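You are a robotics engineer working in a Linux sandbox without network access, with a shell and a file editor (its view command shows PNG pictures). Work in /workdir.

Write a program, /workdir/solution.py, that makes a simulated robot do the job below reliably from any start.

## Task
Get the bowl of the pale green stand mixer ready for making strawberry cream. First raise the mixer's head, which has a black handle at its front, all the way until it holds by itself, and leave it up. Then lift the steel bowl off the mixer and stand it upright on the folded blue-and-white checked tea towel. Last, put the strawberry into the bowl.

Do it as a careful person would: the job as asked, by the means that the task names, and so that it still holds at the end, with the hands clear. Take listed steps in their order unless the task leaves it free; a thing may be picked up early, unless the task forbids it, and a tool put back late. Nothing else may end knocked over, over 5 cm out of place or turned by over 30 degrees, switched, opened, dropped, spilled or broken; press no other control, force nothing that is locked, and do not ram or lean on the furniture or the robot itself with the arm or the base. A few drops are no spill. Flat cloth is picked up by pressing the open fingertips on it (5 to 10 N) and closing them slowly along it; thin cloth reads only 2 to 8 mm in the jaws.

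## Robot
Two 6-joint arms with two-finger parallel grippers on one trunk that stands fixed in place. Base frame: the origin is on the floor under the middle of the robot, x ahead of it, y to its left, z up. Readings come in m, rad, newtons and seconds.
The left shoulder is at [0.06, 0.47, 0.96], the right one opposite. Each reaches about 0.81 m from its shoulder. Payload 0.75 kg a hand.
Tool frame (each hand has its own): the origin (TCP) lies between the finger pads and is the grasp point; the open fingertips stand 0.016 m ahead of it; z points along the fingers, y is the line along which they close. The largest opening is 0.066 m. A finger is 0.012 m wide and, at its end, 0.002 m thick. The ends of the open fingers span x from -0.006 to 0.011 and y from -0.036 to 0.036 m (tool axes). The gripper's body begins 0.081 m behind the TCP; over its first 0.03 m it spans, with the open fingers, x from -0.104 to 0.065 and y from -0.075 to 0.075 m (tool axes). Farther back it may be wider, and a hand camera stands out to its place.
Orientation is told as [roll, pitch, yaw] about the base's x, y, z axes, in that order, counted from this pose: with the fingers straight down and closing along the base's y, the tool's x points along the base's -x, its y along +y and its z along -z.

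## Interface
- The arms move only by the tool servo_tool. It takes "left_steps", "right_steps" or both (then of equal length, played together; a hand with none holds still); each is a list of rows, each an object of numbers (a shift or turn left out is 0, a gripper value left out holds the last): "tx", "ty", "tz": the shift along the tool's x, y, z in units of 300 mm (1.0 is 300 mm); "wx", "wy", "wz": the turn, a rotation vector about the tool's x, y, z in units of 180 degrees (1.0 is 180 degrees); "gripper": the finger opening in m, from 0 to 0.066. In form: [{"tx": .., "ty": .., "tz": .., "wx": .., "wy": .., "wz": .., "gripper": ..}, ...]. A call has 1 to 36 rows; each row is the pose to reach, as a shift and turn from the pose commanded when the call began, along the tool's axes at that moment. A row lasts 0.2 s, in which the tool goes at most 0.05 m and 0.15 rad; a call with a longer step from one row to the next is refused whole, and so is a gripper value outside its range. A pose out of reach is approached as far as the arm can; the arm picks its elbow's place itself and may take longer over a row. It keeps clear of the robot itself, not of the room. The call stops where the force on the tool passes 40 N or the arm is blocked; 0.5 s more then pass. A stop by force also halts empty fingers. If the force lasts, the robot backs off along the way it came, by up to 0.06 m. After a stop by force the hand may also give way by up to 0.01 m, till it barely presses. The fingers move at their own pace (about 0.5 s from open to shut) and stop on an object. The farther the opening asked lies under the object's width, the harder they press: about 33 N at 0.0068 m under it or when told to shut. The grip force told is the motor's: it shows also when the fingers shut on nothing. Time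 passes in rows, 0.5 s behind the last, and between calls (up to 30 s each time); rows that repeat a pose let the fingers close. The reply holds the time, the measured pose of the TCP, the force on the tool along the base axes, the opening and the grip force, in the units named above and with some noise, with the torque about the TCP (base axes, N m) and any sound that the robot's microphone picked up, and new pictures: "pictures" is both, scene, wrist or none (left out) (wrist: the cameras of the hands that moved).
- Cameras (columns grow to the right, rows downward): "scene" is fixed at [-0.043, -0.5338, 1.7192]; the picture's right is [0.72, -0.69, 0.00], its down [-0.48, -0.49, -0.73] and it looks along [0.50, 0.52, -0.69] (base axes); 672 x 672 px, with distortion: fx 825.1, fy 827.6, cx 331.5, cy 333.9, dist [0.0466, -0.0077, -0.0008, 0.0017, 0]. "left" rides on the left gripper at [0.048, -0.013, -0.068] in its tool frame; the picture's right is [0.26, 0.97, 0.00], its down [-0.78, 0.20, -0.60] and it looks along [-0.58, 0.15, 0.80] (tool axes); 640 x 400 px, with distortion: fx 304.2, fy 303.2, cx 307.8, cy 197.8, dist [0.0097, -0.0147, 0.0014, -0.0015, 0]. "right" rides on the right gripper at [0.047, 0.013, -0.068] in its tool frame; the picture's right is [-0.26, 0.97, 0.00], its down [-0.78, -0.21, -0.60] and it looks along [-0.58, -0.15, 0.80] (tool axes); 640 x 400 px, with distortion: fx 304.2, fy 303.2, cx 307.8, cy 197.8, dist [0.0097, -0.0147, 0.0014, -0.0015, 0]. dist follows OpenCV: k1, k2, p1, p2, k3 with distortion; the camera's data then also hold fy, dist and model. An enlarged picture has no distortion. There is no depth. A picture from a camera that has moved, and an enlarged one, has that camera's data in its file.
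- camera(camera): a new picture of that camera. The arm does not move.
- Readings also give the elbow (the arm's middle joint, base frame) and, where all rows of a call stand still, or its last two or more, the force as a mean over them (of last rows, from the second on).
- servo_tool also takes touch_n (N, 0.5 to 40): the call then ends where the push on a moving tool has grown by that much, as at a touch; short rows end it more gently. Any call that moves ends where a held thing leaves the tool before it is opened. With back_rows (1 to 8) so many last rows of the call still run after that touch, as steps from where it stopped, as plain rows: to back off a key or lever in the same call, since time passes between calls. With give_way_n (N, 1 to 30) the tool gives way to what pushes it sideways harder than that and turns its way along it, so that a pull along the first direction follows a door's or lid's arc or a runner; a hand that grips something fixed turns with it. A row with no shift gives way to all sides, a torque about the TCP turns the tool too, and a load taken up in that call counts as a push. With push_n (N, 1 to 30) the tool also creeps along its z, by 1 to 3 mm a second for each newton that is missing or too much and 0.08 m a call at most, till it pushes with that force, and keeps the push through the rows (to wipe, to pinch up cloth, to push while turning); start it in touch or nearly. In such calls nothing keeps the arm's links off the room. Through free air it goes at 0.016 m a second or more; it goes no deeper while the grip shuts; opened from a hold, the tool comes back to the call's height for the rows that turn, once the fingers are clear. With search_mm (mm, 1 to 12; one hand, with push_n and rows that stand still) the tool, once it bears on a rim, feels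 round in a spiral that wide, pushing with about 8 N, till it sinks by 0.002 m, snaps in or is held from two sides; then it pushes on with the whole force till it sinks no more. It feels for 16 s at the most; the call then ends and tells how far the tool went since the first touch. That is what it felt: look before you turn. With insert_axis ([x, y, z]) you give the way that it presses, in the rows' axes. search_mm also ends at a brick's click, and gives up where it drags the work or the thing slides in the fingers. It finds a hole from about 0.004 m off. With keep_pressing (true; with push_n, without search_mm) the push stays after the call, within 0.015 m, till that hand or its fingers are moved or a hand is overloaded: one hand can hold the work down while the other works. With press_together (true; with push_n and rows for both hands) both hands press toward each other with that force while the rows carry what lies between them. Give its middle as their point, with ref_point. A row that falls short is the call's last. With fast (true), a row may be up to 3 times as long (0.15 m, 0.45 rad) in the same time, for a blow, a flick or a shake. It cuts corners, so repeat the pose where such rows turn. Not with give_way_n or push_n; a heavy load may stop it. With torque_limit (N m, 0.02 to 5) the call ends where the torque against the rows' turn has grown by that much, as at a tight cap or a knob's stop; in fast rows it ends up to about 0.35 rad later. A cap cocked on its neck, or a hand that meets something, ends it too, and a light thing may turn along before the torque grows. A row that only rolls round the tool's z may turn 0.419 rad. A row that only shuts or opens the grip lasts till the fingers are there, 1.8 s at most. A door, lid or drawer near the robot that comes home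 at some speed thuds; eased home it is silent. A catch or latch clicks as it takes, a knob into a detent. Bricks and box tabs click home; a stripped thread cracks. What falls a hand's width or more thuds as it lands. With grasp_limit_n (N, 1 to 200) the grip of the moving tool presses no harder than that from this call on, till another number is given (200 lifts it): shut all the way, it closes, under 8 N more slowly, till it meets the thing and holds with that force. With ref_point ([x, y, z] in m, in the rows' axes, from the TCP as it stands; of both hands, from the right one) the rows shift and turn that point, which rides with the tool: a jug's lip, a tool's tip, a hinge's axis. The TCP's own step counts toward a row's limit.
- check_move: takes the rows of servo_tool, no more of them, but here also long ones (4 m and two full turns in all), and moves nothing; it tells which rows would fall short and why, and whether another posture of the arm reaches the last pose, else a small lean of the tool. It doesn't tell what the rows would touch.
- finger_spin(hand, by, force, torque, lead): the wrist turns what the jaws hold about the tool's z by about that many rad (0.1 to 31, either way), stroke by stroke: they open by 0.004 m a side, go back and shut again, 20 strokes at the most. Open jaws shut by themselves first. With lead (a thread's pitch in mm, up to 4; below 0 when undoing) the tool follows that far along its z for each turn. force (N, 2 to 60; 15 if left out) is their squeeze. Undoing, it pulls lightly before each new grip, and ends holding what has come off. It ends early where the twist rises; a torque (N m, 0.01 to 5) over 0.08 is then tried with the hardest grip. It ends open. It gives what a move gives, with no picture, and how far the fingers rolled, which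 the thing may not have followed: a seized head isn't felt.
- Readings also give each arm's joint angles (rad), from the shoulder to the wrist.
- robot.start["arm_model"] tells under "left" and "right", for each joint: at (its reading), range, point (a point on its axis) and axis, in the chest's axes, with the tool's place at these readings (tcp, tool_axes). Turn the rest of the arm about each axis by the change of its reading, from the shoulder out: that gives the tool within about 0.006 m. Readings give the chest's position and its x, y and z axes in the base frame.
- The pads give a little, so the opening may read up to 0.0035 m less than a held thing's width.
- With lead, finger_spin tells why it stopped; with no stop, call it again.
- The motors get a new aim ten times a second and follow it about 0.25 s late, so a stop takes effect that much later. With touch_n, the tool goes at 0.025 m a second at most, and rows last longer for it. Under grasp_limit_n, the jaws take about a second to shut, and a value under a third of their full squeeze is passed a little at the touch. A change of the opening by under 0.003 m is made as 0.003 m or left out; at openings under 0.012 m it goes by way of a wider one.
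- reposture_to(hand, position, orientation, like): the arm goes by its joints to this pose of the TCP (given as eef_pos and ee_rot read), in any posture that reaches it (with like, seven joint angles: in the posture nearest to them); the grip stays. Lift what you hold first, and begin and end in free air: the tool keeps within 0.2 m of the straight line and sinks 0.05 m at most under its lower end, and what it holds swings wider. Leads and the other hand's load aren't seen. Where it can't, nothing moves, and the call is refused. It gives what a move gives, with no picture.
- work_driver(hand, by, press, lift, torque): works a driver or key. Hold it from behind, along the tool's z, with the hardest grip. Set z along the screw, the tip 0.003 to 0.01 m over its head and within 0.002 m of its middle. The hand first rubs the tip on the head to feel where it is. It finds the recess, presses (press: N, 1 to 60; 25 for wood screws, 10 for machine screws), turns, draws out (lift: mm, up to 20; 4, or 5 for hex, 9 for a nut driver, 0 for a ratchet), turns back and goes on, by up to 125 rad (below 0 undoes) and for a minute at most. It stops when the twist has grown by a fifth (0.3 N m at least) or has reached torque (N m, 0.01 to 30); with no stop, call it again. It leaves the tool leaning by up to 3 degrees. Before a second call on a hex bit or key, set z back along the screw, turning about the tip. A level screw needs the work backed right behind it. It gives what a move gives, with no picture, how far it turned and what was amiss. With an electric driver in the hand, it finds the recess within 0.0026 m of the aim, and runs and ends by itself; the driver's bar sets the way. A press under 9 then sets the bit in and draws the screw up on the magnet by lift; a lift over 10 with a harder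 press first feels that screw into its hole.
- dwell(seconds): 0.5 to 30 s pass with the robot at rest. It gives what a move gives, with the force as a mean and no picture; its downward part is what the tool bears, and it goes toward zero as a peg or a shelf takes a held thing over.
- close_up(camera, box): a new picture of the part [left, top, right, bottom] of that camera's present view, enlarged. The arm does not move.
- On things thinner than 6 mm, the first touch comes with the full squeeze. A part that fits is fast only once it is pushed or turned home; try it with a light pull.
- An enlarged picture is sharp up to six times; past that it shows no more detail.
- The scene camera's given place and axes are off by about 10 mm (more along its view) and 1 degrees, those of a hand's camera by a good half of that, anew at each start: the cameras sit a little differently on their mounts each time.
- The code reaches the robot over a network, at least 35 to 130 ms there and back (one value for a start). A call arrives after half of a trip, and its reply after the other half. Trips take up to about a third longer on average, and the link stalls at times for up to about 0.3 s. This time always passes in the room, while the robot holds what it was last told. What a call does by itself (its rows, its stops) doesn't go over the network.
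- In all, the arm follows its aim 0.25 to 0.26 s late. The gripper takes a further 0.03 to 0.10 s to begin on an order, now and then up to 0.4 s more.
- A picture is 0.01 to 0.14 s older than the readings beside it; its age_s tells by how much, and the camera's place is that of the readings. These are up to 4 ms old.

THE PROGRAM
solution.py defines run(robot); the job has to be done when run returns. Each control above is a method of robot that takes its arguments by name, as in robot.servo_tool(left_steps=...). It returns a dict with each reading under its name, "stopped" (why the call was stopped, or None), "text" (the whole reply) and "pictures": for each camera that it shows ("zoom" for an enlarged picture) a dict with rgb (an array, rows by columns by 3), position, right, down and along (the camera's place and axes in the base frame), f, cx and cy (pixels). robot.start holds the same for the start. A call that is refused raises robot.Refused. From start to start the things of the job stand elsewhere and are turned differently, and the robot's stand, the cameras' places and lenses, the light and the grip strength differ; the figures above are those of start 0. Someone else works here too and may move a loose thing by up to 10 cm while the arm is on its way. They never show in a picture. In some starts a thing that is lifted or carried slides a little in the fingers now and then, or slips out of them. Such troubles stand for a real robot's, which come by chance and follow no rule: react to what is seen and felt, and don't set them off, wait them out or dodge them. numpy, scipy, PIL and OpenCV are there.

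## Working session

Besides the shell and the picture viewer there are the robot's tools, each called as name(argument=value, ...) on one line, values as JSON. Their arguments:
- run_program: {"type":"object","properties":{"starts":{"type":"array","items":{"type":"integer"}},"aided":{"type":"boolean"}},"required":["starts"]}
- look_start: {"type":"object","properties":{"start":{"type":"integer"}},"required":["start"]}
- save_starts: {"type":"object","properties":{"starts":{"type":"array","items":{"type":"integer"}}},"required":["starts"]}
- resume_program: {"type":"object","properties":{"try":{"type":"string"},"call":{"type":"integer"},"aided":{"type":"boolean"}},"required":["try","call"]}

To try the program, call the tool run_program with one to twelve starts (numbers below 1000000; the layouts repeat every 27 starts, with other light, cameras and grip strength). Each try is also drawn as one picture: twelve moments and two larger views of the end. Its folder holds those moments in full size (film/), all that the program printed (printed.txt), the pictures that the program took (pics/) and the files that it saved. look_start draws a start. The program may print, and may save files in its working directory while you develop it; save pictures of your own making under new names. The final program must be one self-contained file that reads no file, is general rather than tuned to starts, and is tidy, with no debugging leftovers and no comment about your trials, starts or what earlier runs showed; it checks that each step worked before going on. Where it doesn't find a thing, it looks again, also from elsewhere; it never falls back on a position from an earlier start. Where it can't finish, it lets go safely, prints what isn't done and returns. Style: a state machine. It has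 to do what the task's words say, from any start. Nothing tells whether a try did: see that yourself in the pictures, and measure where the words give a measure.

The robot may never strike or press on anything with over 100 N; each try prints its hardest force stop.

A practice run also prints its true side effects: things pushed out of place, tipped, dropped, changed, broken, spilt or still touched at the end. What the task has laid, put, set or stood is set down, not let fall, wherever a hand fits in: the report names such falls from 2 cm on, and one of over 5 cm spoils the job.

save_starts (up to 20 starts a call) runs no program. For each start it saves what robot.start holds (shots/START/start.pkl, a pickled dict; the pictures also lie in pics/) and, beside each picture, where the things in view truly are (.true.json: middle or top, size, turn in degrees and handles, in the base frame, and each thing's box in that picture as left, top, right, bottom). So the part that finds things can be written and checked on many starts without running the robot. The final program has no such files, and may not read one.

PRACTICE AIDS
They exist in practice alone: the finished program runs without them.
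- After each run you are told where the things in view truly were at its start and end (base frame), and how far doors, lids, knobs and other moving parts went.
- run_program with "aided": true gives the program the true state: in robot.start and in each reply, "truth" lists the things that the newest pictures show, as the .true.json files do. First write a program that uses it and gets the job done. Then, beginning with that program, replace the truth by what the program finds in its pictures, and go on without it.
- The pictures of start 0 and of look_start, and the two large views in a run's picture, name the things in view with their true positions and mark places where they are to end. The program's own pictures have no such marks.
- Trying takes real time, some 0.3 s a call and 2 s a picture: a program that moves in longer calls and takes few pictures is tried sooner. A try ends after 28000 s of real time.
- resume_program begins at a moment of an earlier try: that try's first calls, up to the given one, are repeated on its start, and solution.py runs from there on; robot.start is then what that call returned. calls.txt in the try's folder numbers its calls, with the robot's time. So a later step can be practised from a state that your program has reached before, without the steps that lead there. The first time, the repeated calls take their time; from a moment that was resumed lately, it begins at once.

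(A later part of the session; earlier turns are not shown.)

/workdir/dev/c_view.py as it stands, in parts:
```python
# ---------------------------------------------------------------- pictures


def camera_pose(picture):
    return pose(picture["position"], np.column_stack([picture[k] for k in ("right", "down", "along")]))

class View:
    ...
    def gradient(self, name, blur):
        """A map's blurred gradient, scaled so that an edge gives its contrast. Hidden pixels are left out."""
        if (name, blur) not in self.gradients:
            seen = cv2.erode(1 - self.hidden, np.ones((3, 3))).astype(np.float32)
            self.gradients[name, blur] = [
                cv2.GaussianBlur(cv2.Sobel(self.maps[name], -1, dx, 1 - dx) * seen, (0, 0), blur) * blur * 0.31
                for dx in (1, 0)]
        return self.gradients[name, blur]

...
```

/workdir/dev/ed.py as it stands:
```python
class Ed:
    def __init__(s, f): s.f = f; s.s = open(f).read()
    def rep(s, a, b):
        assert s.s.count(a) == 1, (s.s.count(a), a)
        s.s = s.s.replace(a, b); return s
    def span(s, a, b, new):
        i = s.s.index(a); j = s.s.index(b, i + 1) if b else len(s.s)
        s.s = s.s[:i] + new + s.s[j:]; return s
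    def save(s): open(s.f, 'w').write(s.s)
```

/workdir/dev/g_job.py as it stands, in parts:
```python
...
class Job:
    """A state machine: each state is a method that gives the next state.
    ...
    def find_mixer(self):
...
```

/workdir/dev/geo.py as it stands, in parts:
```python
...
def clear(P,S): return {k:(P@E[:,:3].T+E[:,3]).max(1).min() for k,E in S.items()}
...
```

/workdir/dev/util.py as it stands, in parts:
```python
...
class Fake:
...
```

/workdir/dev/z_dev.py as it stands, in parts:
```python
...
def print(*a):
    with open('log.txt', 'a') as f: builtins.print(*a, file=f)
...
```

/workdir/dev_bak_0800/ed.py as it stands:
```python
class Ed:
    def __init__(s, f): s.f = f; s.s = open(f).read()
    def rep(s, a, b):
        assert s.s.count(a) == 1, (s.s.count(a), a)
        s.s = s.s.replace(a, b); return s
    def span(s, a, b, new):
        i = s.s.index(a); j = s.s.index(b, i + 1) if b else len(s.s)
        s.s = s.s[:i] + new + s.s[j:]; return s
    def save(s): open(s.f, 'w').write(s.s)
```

```bash
cd /workdir/dev; cat g_job.py
```

```text
# ---------------------------------------------------------------- the job

STEPS = {"head": "raising the mixer's head", "bowl": "standing the bowl on the towel",
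         "berry": "putting the strawberry into the bowl"}
MOST_TRIES, MOST_TROUBLES = 7, 25
MIXER = ("head", "handle", "foot")
LANDMARKS = MIXER + ("rim",)
HEAD_UP, HEAD_HOLDS = 46.5 * DEG, 44 * DEG
BOWL_CENTRED, BOWL_ON_TOWEL, BOWL_TILT = 0.02, 0.04, 6 * DEG
BERRY_FORCE = 6.0
LOOKOUTS = np.array([(0.0, -0.3, 1.5, 0, 1.1, 0), (0.6, -0.3, 1.5, 0, 0.9, 0), (1.0, -0.3, 1.5, 0, 1.1, 0)])


class Job:
    """A state machine: each state is a method that gives the next state.

    The checks of the three steps lead one to the next. They are gone through after each step and after any trouble.
    """

    def __init__(self, robot):
        self.robot = robot
        self.estimate, self.world = Estimate(), World()
        self.arms = {side: Arm(robot, side, self.estimate) for side in ("left", "right")}
        self.planner = Planner(self.world, self.arms)
        self.hold = self.goal = None
        self.tries = dict.fromkeys(STEPS, 0)
        self.done = set()

    # Looking

    def picture(self, name):
        return self.robot.camera(camera=name)["pictures"][name]

    def view(self, name, picture=None):
        """A view through a camera, and that camera's pose as a function of the estimate."""
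        picture = picture or self.picture(name)
        given = camera_pose(picture)
        occluders = [points for side, arm in self.arms.items() if side != name for points in arm.silhouettes()]
        if name == "scene":
            def camera(estimate):
                return estimate.base @ estimate.with_error(name, given)
        else:
            arm = self.arms[name]
            reading, root = arm.reading, pose(arm.shoulder)
            mount = inv(root @ linkage(reading)[2]) @ given
            occluders += list(placed(arm.tool, fingers(arm.opening, FINGER_WEDGE)))
            if isinstance(self.hold, BerryGrip) and arm.holding:
                occluders.append(placed(arm.tool, HELD_BERRY))

            def camera(estimate):
                return estimate.base @ root @ linkage(reading + estimate[name])[2] @ estimate.with_error(name, mount)
        return View(picture, camera(self.estimate), occluders), camera

    def calibrate_camera(self, arm, picture):
        """Finds how a hand's camera sits on its mount from where it sees the fingers."""
        wedges = [Solid(points) for points in fingers(arm.opening, FINGER_WEDGE)]

        def outlines(view):
            rows = np.vstack([wedge.outline(view.eye, 0.002) for wedge in wedges])
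            return {"fingers": ("any", rows[rows[:, 0, 2] > -0.03])}

        fit, after = self.estimate.fit(View(picture, arm.mount), lambda estimate: estimate.with_error(arm.side, arm.mount),
                                       outlines, (0.0005, 0.002))
        arm.calibrated = fit.holds("fingers", 40, 0.75)
        if arm.calibrated:
            self.estimate.adopt(after)

    def look(self, name, things=LANDMARKS):
        """Takes a picture and corrects the estimate by the known things in it; gives the view and if that worked."""
        picture = self.picture(name)
        if name != "scene" and not self.arms[name].calibrated and self.arms[name].opening > OPEN - 0.003:
            self.calibrate_camera(self.arms[name], picture)
        self.estimate.loosen("mixer" if name == "scene" else name, 0.05 if name == "scene" else 0.1)
        view, camera = self.view(name, picture)
        fit, after = self.estimate.fit(view, camera, self.world.outlines(*things), (0.001, 0.002 if name == "scene" else 0.004))
        if not (fit.holds(None, 22, 0.55) or fit.holds("rim", 14, 0.75)):
            return view, False
        self.estimate.adopt(after)
        return fit.view, True

    def locate_mixer(self, name, picture=None):
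        """Looks for the shut mixer anywhere in a picture, and for the towel and the strawberry round it."""
        view, camera = self.view(name, picture)

        def tried(guess):
            self.estimate.guess_mixer(guess)
            return self.estimate.fit(view, camera, self.world.outlines(*LANDMARKS), (0.001, 0.002))

        def support(option):
            fit = option[0]
            return sum(fit.found.values()) * (fit.holds("head", 40, 0.6) and fit.holds("rim", 15, 0.65))

        best = max(map(tried, mixer_guesses(view, self.world)), key=support, default=None)
        if not best or not support(best):
            self.estimate.guess_mixer(pose())
            return False
        fit, after = tried(inv(best[1].base))
        self.estimate.adopt(after)
        self.world.towel = find_towel(fit.view, self.world)
        self.world.berry = find_berry(fit.view, self.world)
        return True

    def inspect(self, arm, target, distance, things=LANDMARKS, tries=3, margin=0.09):
        """Looks at a target with a hand's camera, from one place after another."""
        eyes = []
        for q in itertools.islice(self.planner.viewpoints(arm, target, distance, margin), 150):
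            eye = (arm.tool_at(q) @ arm.mount)[:3, 3]
            if all(norm(eye - other) > 0.4 * distance for other in eyes):
                eyes.append(eye)
                if self.planner.route(arm, q):
                    self.go(arm, q)
                    yield self.look(arm.side, things)
                if len(eyes) == tries:
                    return

    def search(self, finder, targets, things=LANDMARKS):
        """What a finder makes out: in the scene camera, then there with the arms away, then in the hands' cameras."""
        def views():
            yield self.look("scene", things)[0]
            if self.park():
                yield self.look("scene", things)[0]
            for target in targets:
                for arm in sorted(self.arms.values(), key=lambda arm: norm(arm.root[:3, 3] - target)):
                    for view, _ in self.inspect(arm, target, 0.35, things, tries=2):
                        yield view

        return first_found(finder(view, self.world) for view in views())

    def get_bearings(self, arm, *targets):
        """Shows the mixer or its bowl to a hand's camera, so that this arm knows where it is."""
        if not any([any(seen for _, seen in self.inspect(arm, target, 0.3)) for target in targets]):
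            raise Trouble(f"the {arm.side} hand's camera does not make out the mixer")
        arm.oriented = True

    def plan(self, planning):
        """A plan that begins with a grip, made anew if that grip's arm first has to get its bearings."""
        plan = planning()
        if plan[0].arm.oriented:
            return plan
        self.get_bearings(plan[0].arm, self.world.head_front, self.world.bowl[:3, 3])
        return self.plan(planning)

    # Moving

    def settle(self, arm, goal, tolerance=0.003, **options):
        """Takes up what the soft joints have fallen short of a goal."""
        for _ in range(3):
            if norm(gap(arm.tool, arm.tool_at(goal)) * np.repeat([1, 0.1], 3)) < tolerance:
                return
            arm.play([goal], **options)

    def swing(self, arm, goal, margin=0.04, pace=1.0):
        """Goes to a posture through free air."""
        for _ in range(5):
            arm.renew_aim()
            way = self.planner.route(arm, goal, margin)
            if way is None:
                raise Trouble(f"the {arm.side} arm has no free way")
            if arm.play(way, pace) and np.abs(arm.joints - goal).max() < 0.15:
                return
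        raise Trouble(f"the {arm.side} arm does not get through")

    def park(self, but=None):
        """Brings the arms back to where they rested at first; True if one had to move."""
        away = [arm for arm in self.arms.values() if arm is not but and np.abs(arm.joints - arm.parked).max() > 0.15]
        for arm in away:
            self.swing(arm, arm.parked)
        return bool(away)

    def go(self, arm, goal, **options):
        """Only one arm is at work at a time."""
        self.park(but=arm)
        self.swing(arm, goal, **options)

    def slide(self, arm, tools, pace=0.5, tolerance=0.003, **options):
        """Follows a run of poses that begins about where the hand is."""
        tools = [within_reach(arm, tool) for tool in along(tools)]
        for _ in range(8):
            path = arm.trace(tools, arm.joints, eased=True)
            if path is None:
                raise Trouble(f"the {arm.side} arm cannot follow its way")
            if arm.play(path[1:] or path, pace, **options):
                return self.settle(arm, path[-1], tolerance, **options)
            if arm.joints[2] > max(arm.straight, STRAIGHT_ELBOW):
                break
            tools = tools[np.argmin([norm(gap(arm.tool, tool)[:3]) for tool in tools]):]
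        raise Trouble(f"the {arm.side} arm was stopped")

    def lower(self, arm, height):
        """Sinks a laden hand to a height and hardly further, since pressing on the rim would tip the bowl."""
        low = shifted(arm.tool, UP * min(height - arm.tool[2, 3], -0.003))
        self.slide(arm, [arm.tool, low], 0.18, 1.0, loaded=True, floor=low[2, 3] - 0.003)

    def let_go(self):
        """Opens the hand that is at a thing and draws it back the way it came."""
        grip, arm = self.hold, self.hold.arm
        self.hold, arm.least_opening = None, 0.0
        arm.unload()
        arm.straight = STRAIGHT_ELBOW
        arm.open(grip.opening)
        for _ in range(2):
            with contextlib.suppress(Trouble):
                self.slide(arm, grip.way_out(self.world), 0.3, 0.02, hold_tip=True)
                break
        arm.open()

    def attempt(self, step, state):
        """The first state of a step that is not done, as long as it has tries left."""
        self.done.discard(step)
        self.tries[step] += 1
        self.planner.variety = 0.01 * max(self.tries[step] - 2, 0)
        return state if self.tries[step] <= MOST_TRIES else self.finish

    def give_up(self, step, reason):
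        print(reason)
        self.done.discard(step)
        return self.finish

    # States: finding the mixer

    def find_mixer(self):
        for side, arm in self.arms.items():
            self.calibrate_camera(arm, self.robot.start["pictures"][side])
        if self.locate_mixer("scene", self.robot.start["pictures"]["scene"]):
            return self.attempt("head", self.grasp_handle)
        for arm in self.arms.values():
            for lookout in LOOKOUTS:
                arm.play([lookout])
                if self.locate_mixer("scene") or self.locate_mixer(arm.side):
                    return self.attempt("head", self.grasp_handle)
            arm.play([arm.rest])
        print("The mixer was not found.")
        return self.report

    # States: the head

    def check_head(self):
        angle = self.search(find_head, [self.world.head_front], ("rim", "foot"))
        if angle is None:
            return self.give_up("head", "The mixer's head cannot be made out.")
        self.world.set_head(np.clip(angle, 0, HEAD_TRAVEL))
        if angle < (HEAD_HOLDS if "head" in self.done or self.tries["head"] > 3 else HEAD_UP):
            return self.attempt("head", self.grasp_handle)
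        self.done.add("head")
        return self.check_bowl

    def grasp_handle(self):
        self.get_bearings(self.planner.handle_grip()[0].arm, self.world.head_front)
        grip, start = self.planner.handle_grip()
        arm, tool = grip.arm, grip.tool(self.world.angle)
        self.go(arm, start)
        self.look(arm.side)
        self.hold = grip
        self.slide(arm, [backed(tool, 0.09), backed(tool, 0.045)])
        self.look(arm.side)
        arm.open(0.04)
        self.slide(arm, [backed(tool, 0.045), backed(tool, 0.03)], hold_tip=True)
        self.slide(arm, [backed(tool, 0.03), tool], pace=0.3, hold_tip=True)
        if not arm.grasp(0.003, 0.018):
            raise Trouble("the fingers missed the handle")
        return self.raise_head

    def push_handle(self, step, lever=0.0):
        """Carries the held handle on by a step, the arm bearing against it along its arc only; False if stopped."""
        grip, arm, angle = self.hold, self.hold.arm, self.world.angle
        grip.go_on_from(angle)
        path = arm.trace(grip.arc(angle, angle + step, lever), arm.joints, eased=True)
        if path is None:
            return False
        arm.direct_load(raising_direction(arm.tool[:3, 3]), 0.062)
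        arm.sag[2] -= 0.0002 * max(arm.stretching_force - 5, 0)
        free = arm.play(path[1:], 0.25, loaded=True, hold_tip=True)
        if not free:
            arm.load *= 0.4
        return free

    def renew_hold(self):
        """Takes the handle, which has slid deep into the jaws, with the fingertips again."""
        arm = self.hold.arm
        arm.unload()
        arm.open(0.018)
        self.slide(arm, [arm.tool, backed(arm.tool, 0.012)], 0.3, 0.006, hold_tip=True)
        if not arm.grasp(0.003, 0.018):
            raise Trouble("the fingers missed the handle")

    def raise_head(self):
        """Where the shoulder is too weak for the head, the wrist levers it up and the shoulder follows unloaded."""
        grip, arm = self.hold, self.hold.arm
        on_pads = arm.opening

        def ahead():
            """How far the handle lies ahead of the grasp point: the jaws widen toward the palm."""
            return np.interp(on_pads - arm.opening, [0.0008, 0.0027, 0.0046], [0.009, 0.002, -0.006])

        def handle_angle():
            return azimuth(backed(arm.tool, -ahead())[[0, 2], 3])

        zero = handle_angle() - self.world.angle
        step, stalls, levering, renewals = 2 * DEG, 0, bool(grip.side), 0 if grip.side else 2
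        for _ in range(80):
            before = self.world.angle
            if levering:
                self.push_handle(0, -LEVER)
                step = np.clip(HEAD_TRAVEL + DEG - before, 1.5 * DEG, 4.6 * DEG)
            free = self.push_handle(step, LEVER * levering)
            self.world.set_head(np.clip(handle_angle() - zero, 0, HEAD_TRAVEL))
            gain, left = self.world.angle - before, HEAD_TRAVEL - self.world.angle
            stalls = stalls + 1 if gain < (0.5 if levering else 0.2) * DEG else 0
            if left < 0.3 * DEG or stalls > 14 or (left < 2.5 * DEG and (stalls > 1 - levering or not free)):
                break
            if 1.5 * DEG < left < 9 * DEG and ahead() < 0.003 and renewals:
                self.renew_hold()
                renewals -= 1
            levering = bool(grip.side) or (left > HEAD_TRAVEL / 2 and (levering or stalls > 7))
            step = np.clip(1.2 * gain, 1.2 * DEG, 5 * DEG if left > 12 * DEG else 2 * DEG)
        self.let_go()
        return self.check_head

    # States: the bowl

    def check_bowl(self):
        world = self.world
        if world.towel is None or world.off_towel(placed(world.bowl, BOWL_MIDDLE)) > TOWEL_SIDE:
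            known = [] if world.towel is None else [world.towel[:3, 3]]
            world.towel = self.search(find_towel, known + list(ROUND_MIXER), MIXER)
            if world.towel is None:
                return self.give_up("bowl", "The towel was not found.")
        found = self.search(find_bowl_and_towel, [world.bowl[:3, 3], world.towel[:3, 3]], MIXER)
        if found is None:
            return self.give_up("bowl", "The bowl was not found.")
        bowl, world.towel = found
        world.set_bowl(bowl)
        allowed = BOWL_ON_TOWEL if "bowl" in self.done or self.tries["bowl"] > 3 else BOWL_CENTRED
        if world.off_towel(placed(bowl, BOWL_FOOT)) > allowed or bowl[2, 2] < np.cos(BOWL_TILT):
            return self.attempt("bowl", self.grasp_bowl)
        self.done.add("bowl")
        return self.finish if "berry" in self.done else self.check_berry

    def grasp_bowl(self):
        grip, start, self.goal = self.plan(self.planner.rim_grip)
        arm, way = grip.arm, grip.way_in(self.world.bowl)
        self.go(arm, start)
        if not self.look(arm.side, ("rim", "foot"))[1]:
            raise Trouble("the bowl's rim is not where it was")
        self.hold = grip
        self.slide(arm, way[:2])
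        arm.open(grip.opening)
        self.slide(arm, way[1:], pace=0.4)
        if not arm.grasp(0.0012, 0.014):
            raise Trouble("the fingers missed the bowl's rim")
        return self.carry_bowl

    def move_bowl(self, way, tolerance):
        """Carries the held bowl through some poses, in short parts so that the arm keeps up with its load."""
        for first in range(0, len(way) - 1, 3):
            tools = [self.hold.tool(bowl) for bowl in way[first:first + 4]]
            self.slide(self.hold.arm, tools, 0.4, tolerance if first + 4 >= len(way) else 0.015)

    def carry_bowl(self):
        grip, arm = self.hold, self.hold.arm
        way = self.planner.carrying(grip, self.goal, arm.joints)[1]
        if way is None:
            raise Trouble("the bowl has no free way")
        arm.take_up(placed(inv(grip.in_bowl), BOWL_MIDDLE))
        self.move_bowl([grip.bowl(), way[0]], 0.007)
        if grip.bowl()[2, 3] < way[0][2, 3] - 0.018:
            raise Trouble("the bowl does not come up")
        self.move_bowl(way, 0.01)
        return self.aim_bowl

    def aim_bowl(self):
        """Sees how the bowl hangs and where the towel is by now, and brings the bowl upright over it."""
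        grip, arm, world = self.hold, self.hold.arm, self.world
        world.set_bowl(grip.bowl())
        view, _ = self.look("scene", MIXER)
        hanging = first_found(fit_bowl(view, world, world.bowl, [shift] * 3 + [swing] * 3, grip.in_bowl[:3, 3])
                              for shift, swing in ((0.004, 0.1), (0.012, 0.2)))
        if hanging is not None:
            world.set_bowl(hanging)
            grip.in_bowl = inv(hanging) @ arm.tool
        towel = find_towel(view, world)
        if towel is not None:
            world.towel = towel
        goals = by_cost(self.planner.bowl_goals(grip, np.arange(-45, 46, 5)))
        way = first_found(self.planner.carrying(grip, goal, arm.joints)[1] for _, goal in goals)
        if way is not None:
            self.move_bowl([world.bowl] + way[1:], 0.02)
        return self.stand_bowl

    def stand_bowl(self):
        """Lowers the held bowl till it stands, and lets go of it."""
        grip, arm, world = self.hold, self.hold.arm, self.world
        bowl = grip.bowl()
        standing = world.level_under(bowl[:3, 3], 0.04) + BOWL_HEIGHT + arm.tool[2, 3] - bowl[2, 3]
        self.lower(arm, standing)
        arm.put_down()
        self.lower(arm, standing - 0.004)
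        world.set_bowl(grip.bowl())
        self.let_go()
        return self.check_head

    # States: the strawberry

    def check_berry(self):
        world, berry = self.world, None
        inside = placed(world.bowl, -UP * (BOWL_DEPTH - BERRY_HEIGHT / 2))
        known = [] if world.berry is None else [world.berry]
        if known and world.in_bowl(world.berry):
            arm = min(self.arms.values(), key=lambda arm: norm(arm.tool[:3, 3] - inside))
            berry = first_found(find_berry(view, world) for view, _ in self.inspect(arm, inside, 0.3, tries=2))
        world.berry = berry if berry is not None else self.search(find_berry, known + [inside] + list(ROUND_MIXER))
        if world.berry is None:
            return self.give_up("berry", "The strawberry was not found.")
        if not world.in_bowl(world.berry):
            return self.attempt("berry", self.grasp_berry)
        self.done.add("berry")
        self.park()
        return self.check_head

    def follow_berry(self, arm):
        """Takes the strawberry's place from a hand's camera; its size there also tells how high the hand is."""
        view, camera = self.view(arm.side)
        known = self.world.berry
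        spots = [view.eye + ray * distance for ray, distance in berry_sightings(view)]
        spot = min(spots, key=lambda spot: norm(spot - known), default=None)
        if spot is None or norm(spot - known) > 0.05:
            raise Trouble("the strawberry is not where it was")
        sighted = placed(inv(view.camera), spot)
        self.estimate.loosen(arm.side, 0.2)
        self.estimate.correct(lambda estimate: placed(camera(estimate), sighted)[2] - known[2], 0.002)
        self.world.berry = placed(camera(self.estimate), sighted) * FLAT + known[2] * UP

    def grasp_berry(self):
        grip, start = self.plan(self.planner.berry_grip)
        arm, world = grip.arm, self.world
        self.go(arm, start)
        self.look(arm.side)
        self.follow_berry(arm)
        if self.planner.hand_room(grip.tool(world.berry), berry=False, table=False) < 0:
            raise Trouble("the strawberry lies too near something else for this grip")
        self.hold = grip
        self.slide(arm, [arm.tool, backed(grip.tool(world.berry), 0.045)])
        self.follow_berry(arm)
        self.slide(arm, [arm.tool, backed(grip.tool(world.berry), 0.035), grip.tool(world.berry)], 0.3)
        if not arm.grasp(0.018, 0.045, BERRY_FORCE):
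            raise Trouble("the fingers missed the strawberry")
        return self.carry_berry

    def carry_berry(self):
        grip, arm, world = self.hold, self.hold.arm, self.world
        self.slide(arm, grip.way_out(world), 0.4, 0.02)
        world.berry = None
        self.go(arm, grip.above, margin=0.03, pace=0.6)
        if world.in_bowl(grip.goal[:3, 3]) and not self.look(arm.side)[1]:
            bowl = find_standing_bowl(self.look("scene", MIXER)[0], world)
            if bowl is not None:
                grip.goal = shifted(grip.goal, (bowl - world.bowl)[:3, 3] * FLAT)
                world.set_bowl(bowl)
        top, higher, goal = way_up(grip.goal)[::-1]
        arm.straight = STRAIGHT_ELBOW_SINKING
        self.slide(arm, [arm.tool, top, higher], tolerance=0.008)
        self.slide(arm, [higher, goal], 0.35, 0.005)
        return self.release_berry

    def release_berry(self):
        self.world.berry = self.hold.arm.tool[:3, 3]
        self.let_go()
        return self.check_berry

    # States: trouble and the end

    def recover(self):
        """Puts down what is held and frees the hand."""
        grip, world = self.hold, self.world
        if grip is None:
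            return self.check_head
        arm, tool = grip.arm, grip.arm.tool
        holding, arm.least_opening = arm.holding, 0.0
        if isinstance(grip, RimGrip) and arm.burden is not None:
            if holding:
                return self.stand_bowl
            world.set_bowl(grip.bowl())
        if isinstance(grip, BerryGrip) and holding:
            inside = world.in_bowl(tool[:3, 3])
            floor = world.bowl[2, 3] - BOWL_DEPTH if inside else world.level_under(tool[:3, 3], 0.04)
            self.slide(arm, [tool, shifted(tool, UP * (floor + BERRY_HEIGHT - tool[2, 3]))], 0.3, 0.01)
            return self.release_berry
        self.let_go()
        return self.check_head

    def finish(self):
        with contextlib.suppress(Trouble):
            self.park()
        return self.report

    def report(self):
        undone = [words for step, words in STEPS.items() if step not in self.done]
        print("Not done: " + "; ".join(undone) + "." if undone else "Done.")

    def perform(self, state):
        return state()

    def run(self):
        state, troubles = self.find_mixer, 0
        while state:
            try:
                state = self.perform(state)
            except Trouble as trouble:
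                print(f"Trouble: {trouble}.")
                troubles += 1
                if not self.tries["head"] or troubles > MOST_TROUBLES + 2:
                    state = self.report
                else:
                    state = self.recover if troubles < MOST_TROUBLES or self.hold else self.finish


def run(robot):
    Job(robot).run()
```

```bash
cd /workdir/dev; cat z_dev.py; cat t17.py; cat ../ev.sh ../s4.sh; cat util.py
```

```text
# ================= dev only
import pickle, base64, time as _time, traceback
np.set_printoptions(suppress=True, linewidth=220)
RESUME = None
import builtins
def print(*a):
    with open('log.txt', 'a') as f: builtins.print(*a, file=f)
class Spy:
    def __init__(s, robot): s.r = robot; s.start = robot.start; s.Refused = robot.Refused; s.n = 0; s.truth = {}; s.note(robot.start); s.job = None
    def note(s, r):
        for t in r.get('truth') or []: s.truth[t['name']] = t
    def __getattr__(s, name):
        def call(**kw):
            r = getattr(s.r, name)(**kw); s.n += 1; s.note(r); s.last = r
            if name == 'reposture_to': print('* skip_to', r['stopped'])
            if name == 'servo_tool':
                k = 'left' if 'left_steps' in kw else 'right'
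                ex = [l.replace('the force on the tool passed its limit at 40 N (the readings are from after the stop)', 'FORCE').replace('; the commanded pose is now the measured one', '').replace(' (left hand)', '').replace(' (right hand)', '')[:150] for l in r['text'].split('\n') if l and not l.startswith(('t:', 'left_', 'right_', 'chest', 'right joints', 'left joints', 'stops so'))]
                s.line = f"   #{s.n} t={r['t']:.0f} {k[0]} rows={len(kw[k+'_steps'])} F={r[k+'_wrist_force']} w={r[k+'_width']} g={r[k+'_grasp_force']}" + (f' {ex}' if ex else '')
            return r
        return call
_command = Arm.command
def command(self, rows, **o):
    try: r = _command(self, rows, **o)
    except Trouble: print(getattr(self.robot, 'line', '')); raise
    print(self.robot.line, 'p', (self.tool[:3, 3]*1e3).round().astype(int), 'q', self.joints.round(2)); return r
def torques(arm, r):
    q = arm.reading; T = linkage(q)[2]
    J = np.column_stack([gap(T, linkage(q + d)[2]) for d in np.eye(6)*1e-5])*1e5
    return -J.T @ np.r_[r[arm.side + '_wrist_force'], r[arm.side + '_moment']]
_follow = Arm.follow
VERBOSE = False
def follow(self, aims, pace, floor=None):
    ok = _follow(self, aims, pace, floor)
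    if VERBOSE: print('      lead', ((self.aim - self.reading)*1e3).round().astype(int))
    return ok
Arm.follow = follow
Arm.command = command
LAST = [None]; STOP_AT = None
_efit = Estimate.fit
def efit(s, *a):
    r = _efit(s, *a); LAST[0] = r[0]; return r
Estimate.fit = efit
def traced(name, fmt):
    f = globals()[name]
    def g(*a):
        r = f(*a); print('*', name, None if r is None else fmt(r)); return r
    globals()[name] = g
mm = lambda v: (np.asarray(v)*1e3).round().astype(int)
traced('find_head', lambda a: round(a/DEG, 1)); traced('find_towel', lambda t: (mm(t[:2, 3]), round(azimuth(t[:3, 0])/DEG))); traced('find_berry', mm)
for _n in ('fit_bowl', 'find_fallen_bowl'): traced(_n, lambda b: f'mid {mm(placed(b, [0, 0, -.075]))} foot {mm(placed(b, [0, 0, -.15]))} tilt {np.arccos(min(b[2, 2], 1))/DEG:.1f}')
_rg = Planner.rim_grip
def rg(s):
    g, q, goal = _rg(s); print('* rim_grip', g.arm.side, round(g.bearing/DEG), round(g.tilt/DEG), g.flip, round(g.lean/DEG), mm(goal[:3, 3]), round(azimuth(goal[:3, 0])/DEG)); return g, q, goal
Planner.rim_grip = rg
_bg = Planner.berry_grip
def bg(s):
    g, q = _bg(s); print('* berry_grip', g.arm.side, 'tilt', round(np.arccos(-g.axes[2, 2])/DEG), 'goal', mm(g.goal[:3, 3]), round(np.arccos(-g.goal[2, 2])/DEG), q.round(1), g.above.round(1)); return g, q
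Planner.berry_grip = bg
_sh = World.set_head
class DevJob(Job):
    def push_handle(s, *a):
        r = Job.push_handle(s, *a); print('from', round(s.world.angle/DEG, 1)); return r
    def true_mixer(s):
        T = s.robot.truth
        if 'stand mixer head' not in T: return None
        H = T['stand mixer head']; return pose(H['pivot'], about_z(azimuth(np.cross(UP, H['axis']))))
    def draw(s, picture, view, outl, tag=''):
        im = (255*(picture['rgb'][..., ::-1]/255.)**.75).astype(np.uint8).copy()
        im[view.hidden > 0] = im[view.hidden > 0]*0.85+[30, 0, 0]
        for name, (cue, rows) in outl.items():
            if len(rows):
                for p in view.project(rows[view.shows(rows[:, 0]), 0]): cv2.circle(im, tuple((p*8).astype(int)), 9, {'green': (0, 0, 255), 'dark': (0, 255, 255), 'any': (0, 255, 0), 'blue': (255, 0, 255)}[cue], -1, cv2.LINE_AA, 3)
        cv2.putText(im, f'{s.robot.n} {tag}', (4, 16), 0, 0.6, (0, 255, 255), 2); cv2.imwrite(f'fit_{s.robot.n:03d}.jpg', im)
    def picture(s, name):
        s.pic = Job.picture(s, name); return s.pic
    def look(s, name, things=LANDMARKS):
        before = {k: a.tool for k, a in s.arms.items()}
        view, ok = Job.look(s, name, things); f = LAST[0]; M = s.true_mixer()
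        d = gap(before[name], s.arms[name].tool) if name != 'scene' else f.x
        print(f'  look#{s.robot.n}', name, ok, ' '.join(f'{k}:{f.found[k]}/{f.tried[k]}' for k in f.found), 'shift', (d[:3]*1e3).round(1), np.degrees(d[3:]).round(1), '|z|', norm(f.z).round(1), '' if M is None else 'mixer err '+str((gap(M, inv(s.estimate.base))*1e3).round()[[0, 1, 2, 5]]))
        s.draw(s.pic, f.view, f.outlines(f.view), name); return view, ok
    def true(s):
        T, M = s.robot.truth, s.true_mixer()
        if M is None: return ''
        out = f"head {T['stand mixer head']['now']}"
        if 'mixer bowl' in T:
            b = T['mixer bowl']; yaw = b['yaw']*DEG - azimuth(M[:3, 0]); c = placed(inv(M), b['centre']) - 0.0185*heading(yaw)
            out += f" bowl {(c*1e3).round().astype(int)} tilt {b['tilt']} yaw {(yaw/DEG - 90 + 180) % 360 - 180:.0f} foot {b['foot_top_z'][0]}"
        for k in ('folded tea towel', 'hulled strawberry'):
            if k in T: out += f" {k.split()[-1]} {(placed(inv(M), T[k]['centre'])*1e3).round().astype(int)}"
        return out
    def move_bowl(s, way, tolerance):
        Job.move_bowl(s, way, tolerance); print('* moved', s.true(), 'nominal', (s.hold.bowl()[:3, 3]*1e3).round(), 'load', (s.hold.arm.load*1e3).round())
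    def follow_berry(s, arm):
        b = arm.tool
        try: Job.follow_berry(s, arm)
        finally: print('* follow', mm(s.world.berry), 'shift', mm(gap(b, arm.tool)[:3]))
    def let_go(s):
        print('* let go', s.true()); Job.let_go(s)
    def dump(s, name):
        D = dict(est={k: getattr(s.estimate, k) for k in ('x', 'cover', 'mixer', 'base')}, world=(s.world.angle, s.world.bowl, s.world.towel, s.world.berry), truth=s.robot.truth, n=s.robot.n,
                 arms={k: {n: v for n, v in a.__dict__.items() if n not in ('robot', 'estimate')} for k, a in s.arms.items()},
                 job={k: v for k, v in s.__dict__.items() if isinstance(v, (int, float, str, bool, list, dict, set, np.ndarray)) and k not in ('arms', 'pic')})
        if isinstance(getattr(s, 'hold', None), (RimGrip, HandleGrip, BerryGrip)): D['hold'] = (type(s.hold).__name__, s.hold.arm.side, {k: v for k, v in s.hold.__dict__.items() if k != 'arm'})
        pickle.dump(D, open(f'state_{s.robot.n:03d}_{name}.pkl', 'wb'))
    def perform(s, state):
        T = s.robot.truth
        print(f'== {state.__name__} call {s.robot.n} cpu {_time.process_time():.0f}', s.true()); s.dump(state.__name__)
        if state.__name__ == STOP_AT: return None
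        return state()
def restore(spy):
    D = pickle.loads(base64.b64decode(RESUME)); s = object.__new__(DevJob); s.robot = spy; s.estimate = Estimate(); s.estimate.__dict__.update(D['est']); s.world = World(); s.__dict__.update(D['job'])
    s.world.set_head(D['world'][0]); s.world.set_bowl(D['world'][1]); s.world.towel, s.world.berry = D['world'][2:]; s.arms = {}; spy.truth = {**D['truth'], **spy.truth}; spy.n = D['n']
    for k, v in D['arms'].items(): a = s.arms[k] = object.__new__(Arm); a.__dict__.update(v); a.robot, a.estimate = spy, s.estimate
    s.hold = None
    if 'done' not in D['job']: s.done = set(STEPS) - set(s.undone); s.tries = dict(head=1, bowl=0, berry=0)
    if 'hold' in D: s.hold = object.__new__(globals()[D['hold'][0]]); s.hold.__dict__.update(D['hold'][2]); s.hold.arm = s.arms[D['hold'][1]]
    for a in s.arms.values():
        if not hasattr(a, 'straight'): a.straight = STRAIGHT_ELBOW; a.sag = a.sag - droop(a.reading)
        a.__dict__.setdefault('burden', None); a.__dict__.setdefault('overloaded', False); a.signs = np.array([-1, 1, 1, -1, 1, -1]) if a.side == 'left' else np.ones(6); a.__dict__.setdefault('least_opening', 0.0); a.__dict__.setdefault('oriented', a.side == D.get('hold', (0, 0))[1])
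    [a.read(spy.start) for a in s.arms.values()]; s.planner = Planner(s.world, s.arms); return s
def run(robot):
    spy = Spy(robot); job = restore(spy) if RESUME else DevJob(spy)
    if RESUME: job.find_mixer = getattr(job, FIRST)
    try: job.run()
    except Exception: print(traceback.format_exc())
    job.dump('end')
from util import *
import tracemalloc, resource
for n in (71,81):
    r=Fake(n); j=Job(r); tracemalloc.start(); t=time.time()
    st=j.find_mixer(); print(n, st.__name__, 'peak MB', tracemalloc.get_traced_memory()[1]>>20, 'rss', resource.getrusage(0).ru_maxrss>>10, round(time.time()-t,1), len(j.world.bowl_hull.planes), len(j.world.head.planes)); tracemalloc.stop()
#!/bin/bash
# one line of states and troubles per try
for d in /workdir/runs/$1_start*; do
 echo -n "$(basename $d): "; grep -E '^==|^Trouble|^Not done|^Done|^The |Error|skip_to|look#.* False|heard|left the tool' $d/log.txt | sed -E 's/^== ([a-z_]+) call ([0-9]+).*/\1@\2/; s/^ +look#([0-9]+) ([a-z]+) False.*/[no fit \2#\1]/; s/^ +#([0-9]+) t=.*\[(.*(heard|left the tool).*)\].*/[#\1 \2]/' | grep -vE '^(check_|finish|report|find_mixer|release|stand_bowl|aim_bowl|raise_head)' | tr '\n' ' ' | cut -c1-${2:-600}; echo
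done
#!/bin/bash
# compact events
/workdir/s3.sh $1 ${2:-find_mixer} 400 | sed -E 's/head [0-9.-]+ bowl/bowl/; s/ towel \[ ?86 -220 -224\]//; s/ mixer err.*//; s/strawberry \[/berry [/; s/ cpu [0-9]+//' | cut -c1-${3:-150}
import json,pickle,glob,sys,time
for f in ('a_base.py','b_shapes.py','c_view.py','d_arm.py','e_world.py','f_plan.py','g_job.py'): exec(compile(open('/workdir/dev/'+f).read(),f,'exec'))
np.set_printoptions(suppress=True,linewidth=200)
def pic(png):
    d=json.load(open(png[:-3]+'json')); d['rgb']=cv2.imread(png)[...,::-1].copy(); return d
def truth_of(s):
    T={x['name']:x for x in json.load(open(f'/workdir/shots/{s if s<40 else s%27}/pics/000_scene.true.json'))['things']}
    return T,pose(T['stand mixer head']['pivot'],about_z(np.radians(T['mixer bowl']['yaw']-90)))
def overlay(d,view,outl,extra=None):
    im=(255*(d['rgb'][...,::-1]/255.)**.75).astype(np.uint8).copy()
    im[view.hidden>0]=im[view.hidden>0]*0.7+[60,0,0]
    for name,(cue,rows) in outl.items():
        if len(rows):
            for p in view.project(rows[view.shows(rows[:,0]),0]): cv2.circle(im,tuple((p*8).astype(int)),9,{'green':(0,0,255),'dark':(0,255,255),'any':(0,255,0),'blue':(255,0,255),'red':(255,255,0)}[cue],-1,cv2.LINE_AA,3)
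    if extra: cv2.putText(im,extra,(4,16),0,0.5,(0,255,255))
    return im
def sheet(ims,cols,w,out='/tmp/a.png'):
    ims=[cv2.resize(i,(w,int(i.shape[0]*w/i.shape[1])),interpolation=cv2.INTER_AREA) for i in ims]; h=max(i.shape[0] for i in ims)
    M=np.zeros((h*((len(ims)+cols-1)//cols),w*cols,3),np.uint8)
    for k,i in enumerate(ims): M[h*(k//cols):h*(k//cols)+i.shape[0],w*(k%cols):w*(k%cols+1)]=i
    cv2.imwrite(out,M)
class Fake:
    class Refused(Exception): pass
    def __init__(s,n): s.start=pickle.load(open(f'/workdir/shots/{n}/start.pkl','rb'))
def load(run, state):
    D = pickle.load(open(sorted(glob.glob(f'/workdir/runs/{run}/state_*{state}.pkl'))[-1], 'rb')); s = object.__new__(Job); s.estimate = Estimate(); s.estimate.__dict__.update(D['est']); s.world = World(); s.__dict__.update(D['job'])
    s.world.set_head(D['world'][0]); s.world.set_bowl(D['world'][1]); s.world.towel, s.world.berry = D['world'][2:]; s.arms = {}; s.truth = D['truth']
    for k, v in D['arms'].items(): a = s.arms[k] = object.__new__(Arm); a.__dict__.update(v); a.estimate = s.estimate; a.straight = STRAIGHT_ELBOW
    if 'hold' in D: s.hold = object.__new__(globals()[D['hold'][0]]); s.hold.__dict__.update(D['hold'][2]); s.hold.arm = s.arms[D['hold'][1]]
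    s.planner = Planner(s.world, s.arms); return s
```

```bash
cd /workdir/dev; cat > t23.py <<'EOF'
from util import *
import tracemalloc, resource
G=globals()
def wrap(obj,name):
    f=getattr(obj,name) if obj is not None else G[name]
    def g(*a,**k):
        c0=tracemalloc.get_traced_memory()[0]; tracemalloc.reset_peak(); r=f(*a,**k); c,p=tracemalloc.get_traced_memory()
        if p-c0>20<<20: print(name,(p-c0)>>20,'now',c>>20)
        return r
    if obj is None: G[name]=g
    else: setattr(obj,name,g)
print('rss0',resource.getrusage(0).ru_maxrss>>10)
for o,n in ((Fit,'search'),(Fit,'refine'),(None,'mixer_guesses'),(None,'find_towel'),(None,'find_berry')): wrap(o,n)
r=Fake(71); j=Job(r); tracemalloc.start(); j.find_mixer()
print('rss',resource.getrusage(0).ru_maxrss>>10)
EOF
python t23.py 2>&1 | tail -30
```

```text
rss0 92
search 24 now 11
search 24 now 19
search 24 now 12
search 24 now 19
search 30 now 48
search 31 now 69
search 31 now 90
search 31 now 110
search 30 now 131
search 31 now 152
search 31 now 172
search 31 now 193
search 29 now 214
search 30 now 234
search 29 now 255
search 30 now 276
search 31 now 296
search 31 now 317
rss 465
```

```bash
cd /workdir/dev; python - <<'EOF'
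from ed import Ed
Ed('c_view.py').rep('''        if (name, blur) not in self.gradients:
''','''        if (name, blur) not in self.gradients:
            if len(self.gradients) >= KEPT_GRADIENTS:
                self.gradients.clear()
''').rep('''# ---------------------------------------------------------------- pictures

''','''# ---------------------------------------------------------------- pictures

KEPT_GRADIENTS = 6

''').save()
EOF
python t23.py 2>&1 | tail -4; ls ../runs | tail -5; grep -n -A28 '== carry_bowl' ../runs/051*/log.txt | cut -c1-220 | head -70
```

```text
search 30 now 48
search 30 now 48
search 31 now 48
rss 179
048_start83
048_start84
048_start87
050_start68
051_start68
1:== carry_bowl call 50 cpu 1 head 49.7 bowl [ 208   -4 -115] tilt 1 yaw 0 foot 0.788 towel [  86 -220 -224] strawberry [ 266 -168 -214]
2-   #51 t=146 r rows=9 F=[1.4, 0.2, -14.2] w=0.0097 g=33.3 p [214 -86 -37] q [ 0.56  0.68  1.23 -2.27 -0.48 -1.44]
3-   #52 t=147 r rows=5 F=[3.1, 0.9, 0.8] w=0.0097 g=33.2 p [215 -86 -40] q [ 0.57  0.68  1.25 -2.24 -0.46 -1.48]
4-   #53 t=149 r rows=5 F=[1.3, 1.6, -16.0] w=0.0097 g=33.3 p [215 -86 -39] q [ 0.57  0.68  1.24 -2.28 -0.48 -1.46]
5-   #54 t=150 r rows=3 F=[5.7, 3.8, -13.3] w=0.0097 g=33.0 p [214 -87 -37] q [ 0.57  0.68  1.24 -2.26 -0.48 -1.46]
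6-* moved head 49.7 bowl [ 180   -4 -100] tilt 9 yaw -1 foot 0.783 towel [  86 -220 -224] strawberry [ 266 -168 -214] nominal [184.   3. -16.] load [  2. -23.  -9. -11.   9. -26.]
7-   #55 t=152 r rows=10 F=[0.8, 0.1, -0.4] w=0.009 g=33.2 p [ 207 -171  -43] q [ 0.7   0.68  1.26 -2.25 -0.43 -1.47]
8-   #56 t=154 r rows=5 F=[0.3, 1.6, -16.3] w=0.009 g=32.9 p [ 208 -170  -40] q [ 0.7   0.68  1.24 -2.27 -0.46 -1.46]
9-   #57 t=155 r rows=3 F=[5.3, 4.6, -13.3] w=0.009 g=33.3 p [ 206 -172  -36] q [ 0.7   0.68  1.24 -2.25 -0.45 -1.44]
10-   #58 t=156 r rows=3 F=[7.8, 9.1, -14.0] w=0.009 g=33.2 p [ 207 -173  -37] q [ 0.7   0.68  1.24 -2.26 -0.45 -1.45]
11-   #59 t=158 r rows=8 F=[5.5, 2.9, -12.9] w=0.009 g=33.1 p [ 209 -251  -33] q [ 0.83  0.68  1.23 -2.32 -0.43 -1.39]
12-   #60 t=160 r rows=5 F=[3.1, 1.8, 0.9] w=0.009 g=32.8 p [ 210 -256  -37] q [ 0.83  0.68  1.24 -2.27 -0.42 -1.42]
13-   #61 t=161 r rows=3 F=[-1.7, -2.1, -2.8] w=0.009 g=33.0 p [ 212 -256  -41] q [ 0.83  0.68  1.24 -2.31 -0.43 -1.39]
14-   #62 t=162 r rows=2 F=[-7.3, -4.4, -1.3] w=0.009 g=33.6 p [ 212 -258  -40] q [ 0.83  0.68  1.24 -2.28 -0.43 -1.41]
15-   #63 t=170 r rows=36 F=[-12.3, -13.5, -5.7] w=0.009 g=32.9 p [ 198 -277  -37] q [ 0.86  0.75  1.09 -2.45 -0.52 -1.23]
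16-   #64 t=178 r rows=35 F=[0.9, 1.2, 1.2] w=0.009 g=33.0 p [ 181 -287  -36] q [ 0.87  0.83  0.94 -2.51 -0.57 -1.15]
17-   #65 t=185 r rows=36 F=[0.9, 0.0, 1.3] w=0.009 g=32.7 p [ 166 -293  -40] q [ 0.88  0.92  0.77 -2.59 -0.65 -1.05]
18-   #66 t=188 r rows=13 F=[-4.4, -6.6, -1.2] w=0.009 g=33.1 p [ 161 -296  -42] q [ 0.89  0.96  0.71 -2.61 -0.67 -1.03]
19-* moved head 49.7 bowl [ 109 -223 -106] tilt 8 yaw 15 foot 0.781 towel [  86 -220 -224] strawberry [ 266 -168 -214] nominal [ 107. -217.  -23.] load [ -1. -23. -13. -11.   7. -25.]
20-== aim_bowl call 66 cpu 1 head 49.7 bowl [ 109 -223 -106] tilt 8 yaw 15 foot 0.781 towel [  86 -220 -224] strawberry [ 266 -168 -214]
21-  look#67 scene True head:160/167 handle:40/40 foot:20/27 shift [-0.5 -1.2 -0.1] [ 0.  -0.  -0.1] |z| 0.5 mixer err [-2.  7. -7. 14.]
22-* fit_bowl mid [ 105 -224 -103] foot [ 102 -232 -177] tilt 6.8
23-* find_towel None
24-   #68 t=192 r rows=11 F=[-2.1, -0.5, -15.4] w=0.009 g=32.9 p [ 177 -283  -59] q [ 0.85  0.96  0.71 -2.58 -0.81 -1.26]
25-* moved head 49.7 bowl [ 114 -212 -113] tilt 0 yaw 25 foot 0.792 towel [  86 -220 -224] strawberry [ 266 -168 -214] nominal [ 111. -215.  -38.] load [  2. -30.   9.  -5.  22. -21.]
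26-== stand_bowl call 68 cpu 2 head 49.7 bowl [ 114 -212 -113] tilt 0 yaw 25 foot 0.792 towel [  86 -220 -224] strawberry [ 266 -168 -214]
27-   #69 t=193 r rows=1 F=[25.2, 29.0, -6.2] w=0.009 g=32.8 p [ 176 -282  -57] q [ 0.85  0.96  0.71 -2.57 -0.8  -1.27]
28-   #70 t=193 r rows=1 F=[23.4, 25.7, -5.6] w=0.009 g=32.9 p [ 176 -281  -61] q [ 0.85  0.96  0.72 -2.57 -0.79 -1.27]
29-   #71 t=194 r rows=1 F=[0.8, 1.3, -8.3] w=0.009 g=33.1 p [ 177 -281  -63] q [ 0.85  0.96  0.73 -2.57 -0.79 -1.27]
--
79:== carry_bowl call 111 cpu 5 head 49.7 bowl [ 111 -211 -137] tilt 5 yaw 24 foot 0.759 towel [  86 -220 -224] strawberry [ 266 -168 -214]
80-   #112 t=298 l rows=7 F=[2.8, -2.3, -16.0] w=0.005 g=33.2 p [  65 -300  -71] q [-0.59  0.52  1.38  0.26  0.91 -1.15]
81-* moved head 49.7 bowl [ 109 -206 -103] tilt 6 yaw 24 foot 0.788 towel [  86 -220 -224] strawberry [ 266 -168 -214] nominal [ 106. -214.  -40.] load [ -1. -19.  -3.  -2.  -9. -16.]
82-   #113 t=300 l rows=6 F=[1.3, -1.8, 1.4] w=0.005 g=33.1 p [  43 -305  -75] q [-0.54  0.53  1.39  0.24  0.89 -1.09]
83-* moved head 49.7 bowl [  87 -211 -106] tilt 7 yaw 24 foot 0.784 towel [  86 -220 -224] strawberry [ 266 -168 -214] nominal [  84. -218.  -44.] load [ -1. -18.  -2.   5.  -5. -23.]
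84-== aim_bowl call 113 cpu 5 head 49.7 bowl [  87 -211 -106] tilt 7 yaw 24 foot 0.784 towel [  86 -220 -224] strawberry [ 266 -168 -214]
85-  look#114 scene True head:153/167 handle:40/40 foot:20/28 shift [-1.1  0.2  0.1] [ 0.   0.  -0.1] |z| 0.3 mixer err [ 3.  2. -6.  9.]
86-* fit_bowl mid [  85 -212 -106] foot [  89 -204 -181] tilt 6.9
87-* find_towel None
88-   #115 t=305 l rows=20 F=[2.7, -1.0, 0.6] w=0.005 g=33.0 p [  42 -310  -73] q [-0.57  0.57  1.32  0.32  1.03 -1.11]
89-* moved head 49.7 bowl [  84 -220 -119] tilt 1 yaw 23 foot 0.787 towel [  86 -220 -224] strawberry [ 266 -168 -214] nominal [  82. -221.  -42.] load [ -0. -18.  -2.  -2.  -4. -20.]
90-== stand_bowl call 115 cpu 6 head 49.7 bowl [  84 -220 -119] tilt 1 yaw 23 foot 0.787 towel [  86 -220 -224] strawberry [ 266 -168 -214]
91-   #116 t=306 l rows=1 F=[1.7, -1.2, 1.6] w=0.005 g=33.5 p [  41 -309  -80] q [-0.57  0.58  1.32  0.32  1.01 -1.12]
92-   #117 t=306 l rows=1 F=[2.0, -0.9, 1.2] w=0.005 g=33.1 p [  42 -309  -86] q [-0.57  0.58  1.33  0.32  0.99 -1.12]
93-   #118 t=307 l rows=1 F=[1.5, -0.4, 1.0] w=0.005 g=32.6 p [  41 -309  -91] q [-0.57  0.59  1.34  0.33  0.98 -1.13]
94-   #119 t=308 l rows=1 F=[2.1, -0.7, 2.8] w=0.005 g=33.1 p [  41 -309  -95] q [-0.57  0.59  1.35  0.33  0.97 -1.14]
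95-   #120 t=309 l rows=1 F=[1.6, -1.1, 3.2] w=0.005 g=32.9 p [  41 -309  -95] q [-0.57  0.59  1.35  0.33  0.97 -1.14]
96-   #121 t=309 l rows=1 F=[1.1, -0.9, 3.5] w=0.005 g=32.7 p [  41 -310  -95] q [-0.57  0.59  1.35  0.33  0.97 -1.14]
97-   #122 t=310 l rows=1 F=[2.1, -1.1, 5.5] w=0.005 g=32.6 p [  40 -310  -96] q [-0.57  0.59  1.35  0.33  0.96 -1.13]
98-   #123 t=311 l rows=1 F=[-5.1, 5.3, 9.2] w=0.0048 g=32.5 p [  41 -309  -96] q [-0.57  0.59  1.35  0.33  0.96 -1.13]
99-   #124 t=312 l rows=1 F=[-4.6, 4.8, 8.4] w=0.0048 g=32.9 p [  41 -309  -96] q [-0.57  0.59  1.35  0.34  0.96 -1.13]
100-   #125 t=312 l rows=1 F=[-5.3, 5.3, 8.9] w=0.0048 g=33.3 p [  40 -309  -96] q [-0.57  0.59  1.35  0.34  0.96 -1.13]
101-* let go head 49.7 bowl [  83 -218 -140] tilt 0 yaw 24 foot 0.766 towel [  86 -220 -224] strawberry [ 266 -168 -214]
102-   #126 t=313 l rows=2 F=[-7.5, 4.3, -4.9] w=0.0048 g=33.0 p [  41 -310  -97] q [-0.57  0.59  1.35  0.34  0.96 -1.12]
103-   #127 t=315 l rows=3 F=[-3.3, 2.1, -3.4] w=0.0357 g=0.1 p [  40 -309  -96] q [-0.57  0.59  1.35  0.33  0.96 -1.12]
104-   #128 t=318 l rows=14 F=[1.0, -0.2, -8.6] w=0.0357 g=0.0 p [  81 -319   13] q [-0.65  0.44  1.23  0.31  1.24 -1.1 ]
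105-   #129 t=319 l rows=3 F=[-0.2, 0.0, -7.9] w=0.0657 g=0.0 p [  83 -318   16] q [-0.65  0.44  1.22  0.3   1.25 -1.1 ]
106-== check_head call 129 cpu 6 head 49.7 bowl [  83 -219 -140] tilt 0 yaw 23 foot 0.767 towel [  86 -220 -224] strawberry [ 266 -168 -214]
107-  look#130 scene True rim:60/63 foot:18/25 shift [-0.5  0.6  0. ] [ 0. -0. -0.] |z| 0.3 mixer err [ 3.  2. -6.  9.]
```

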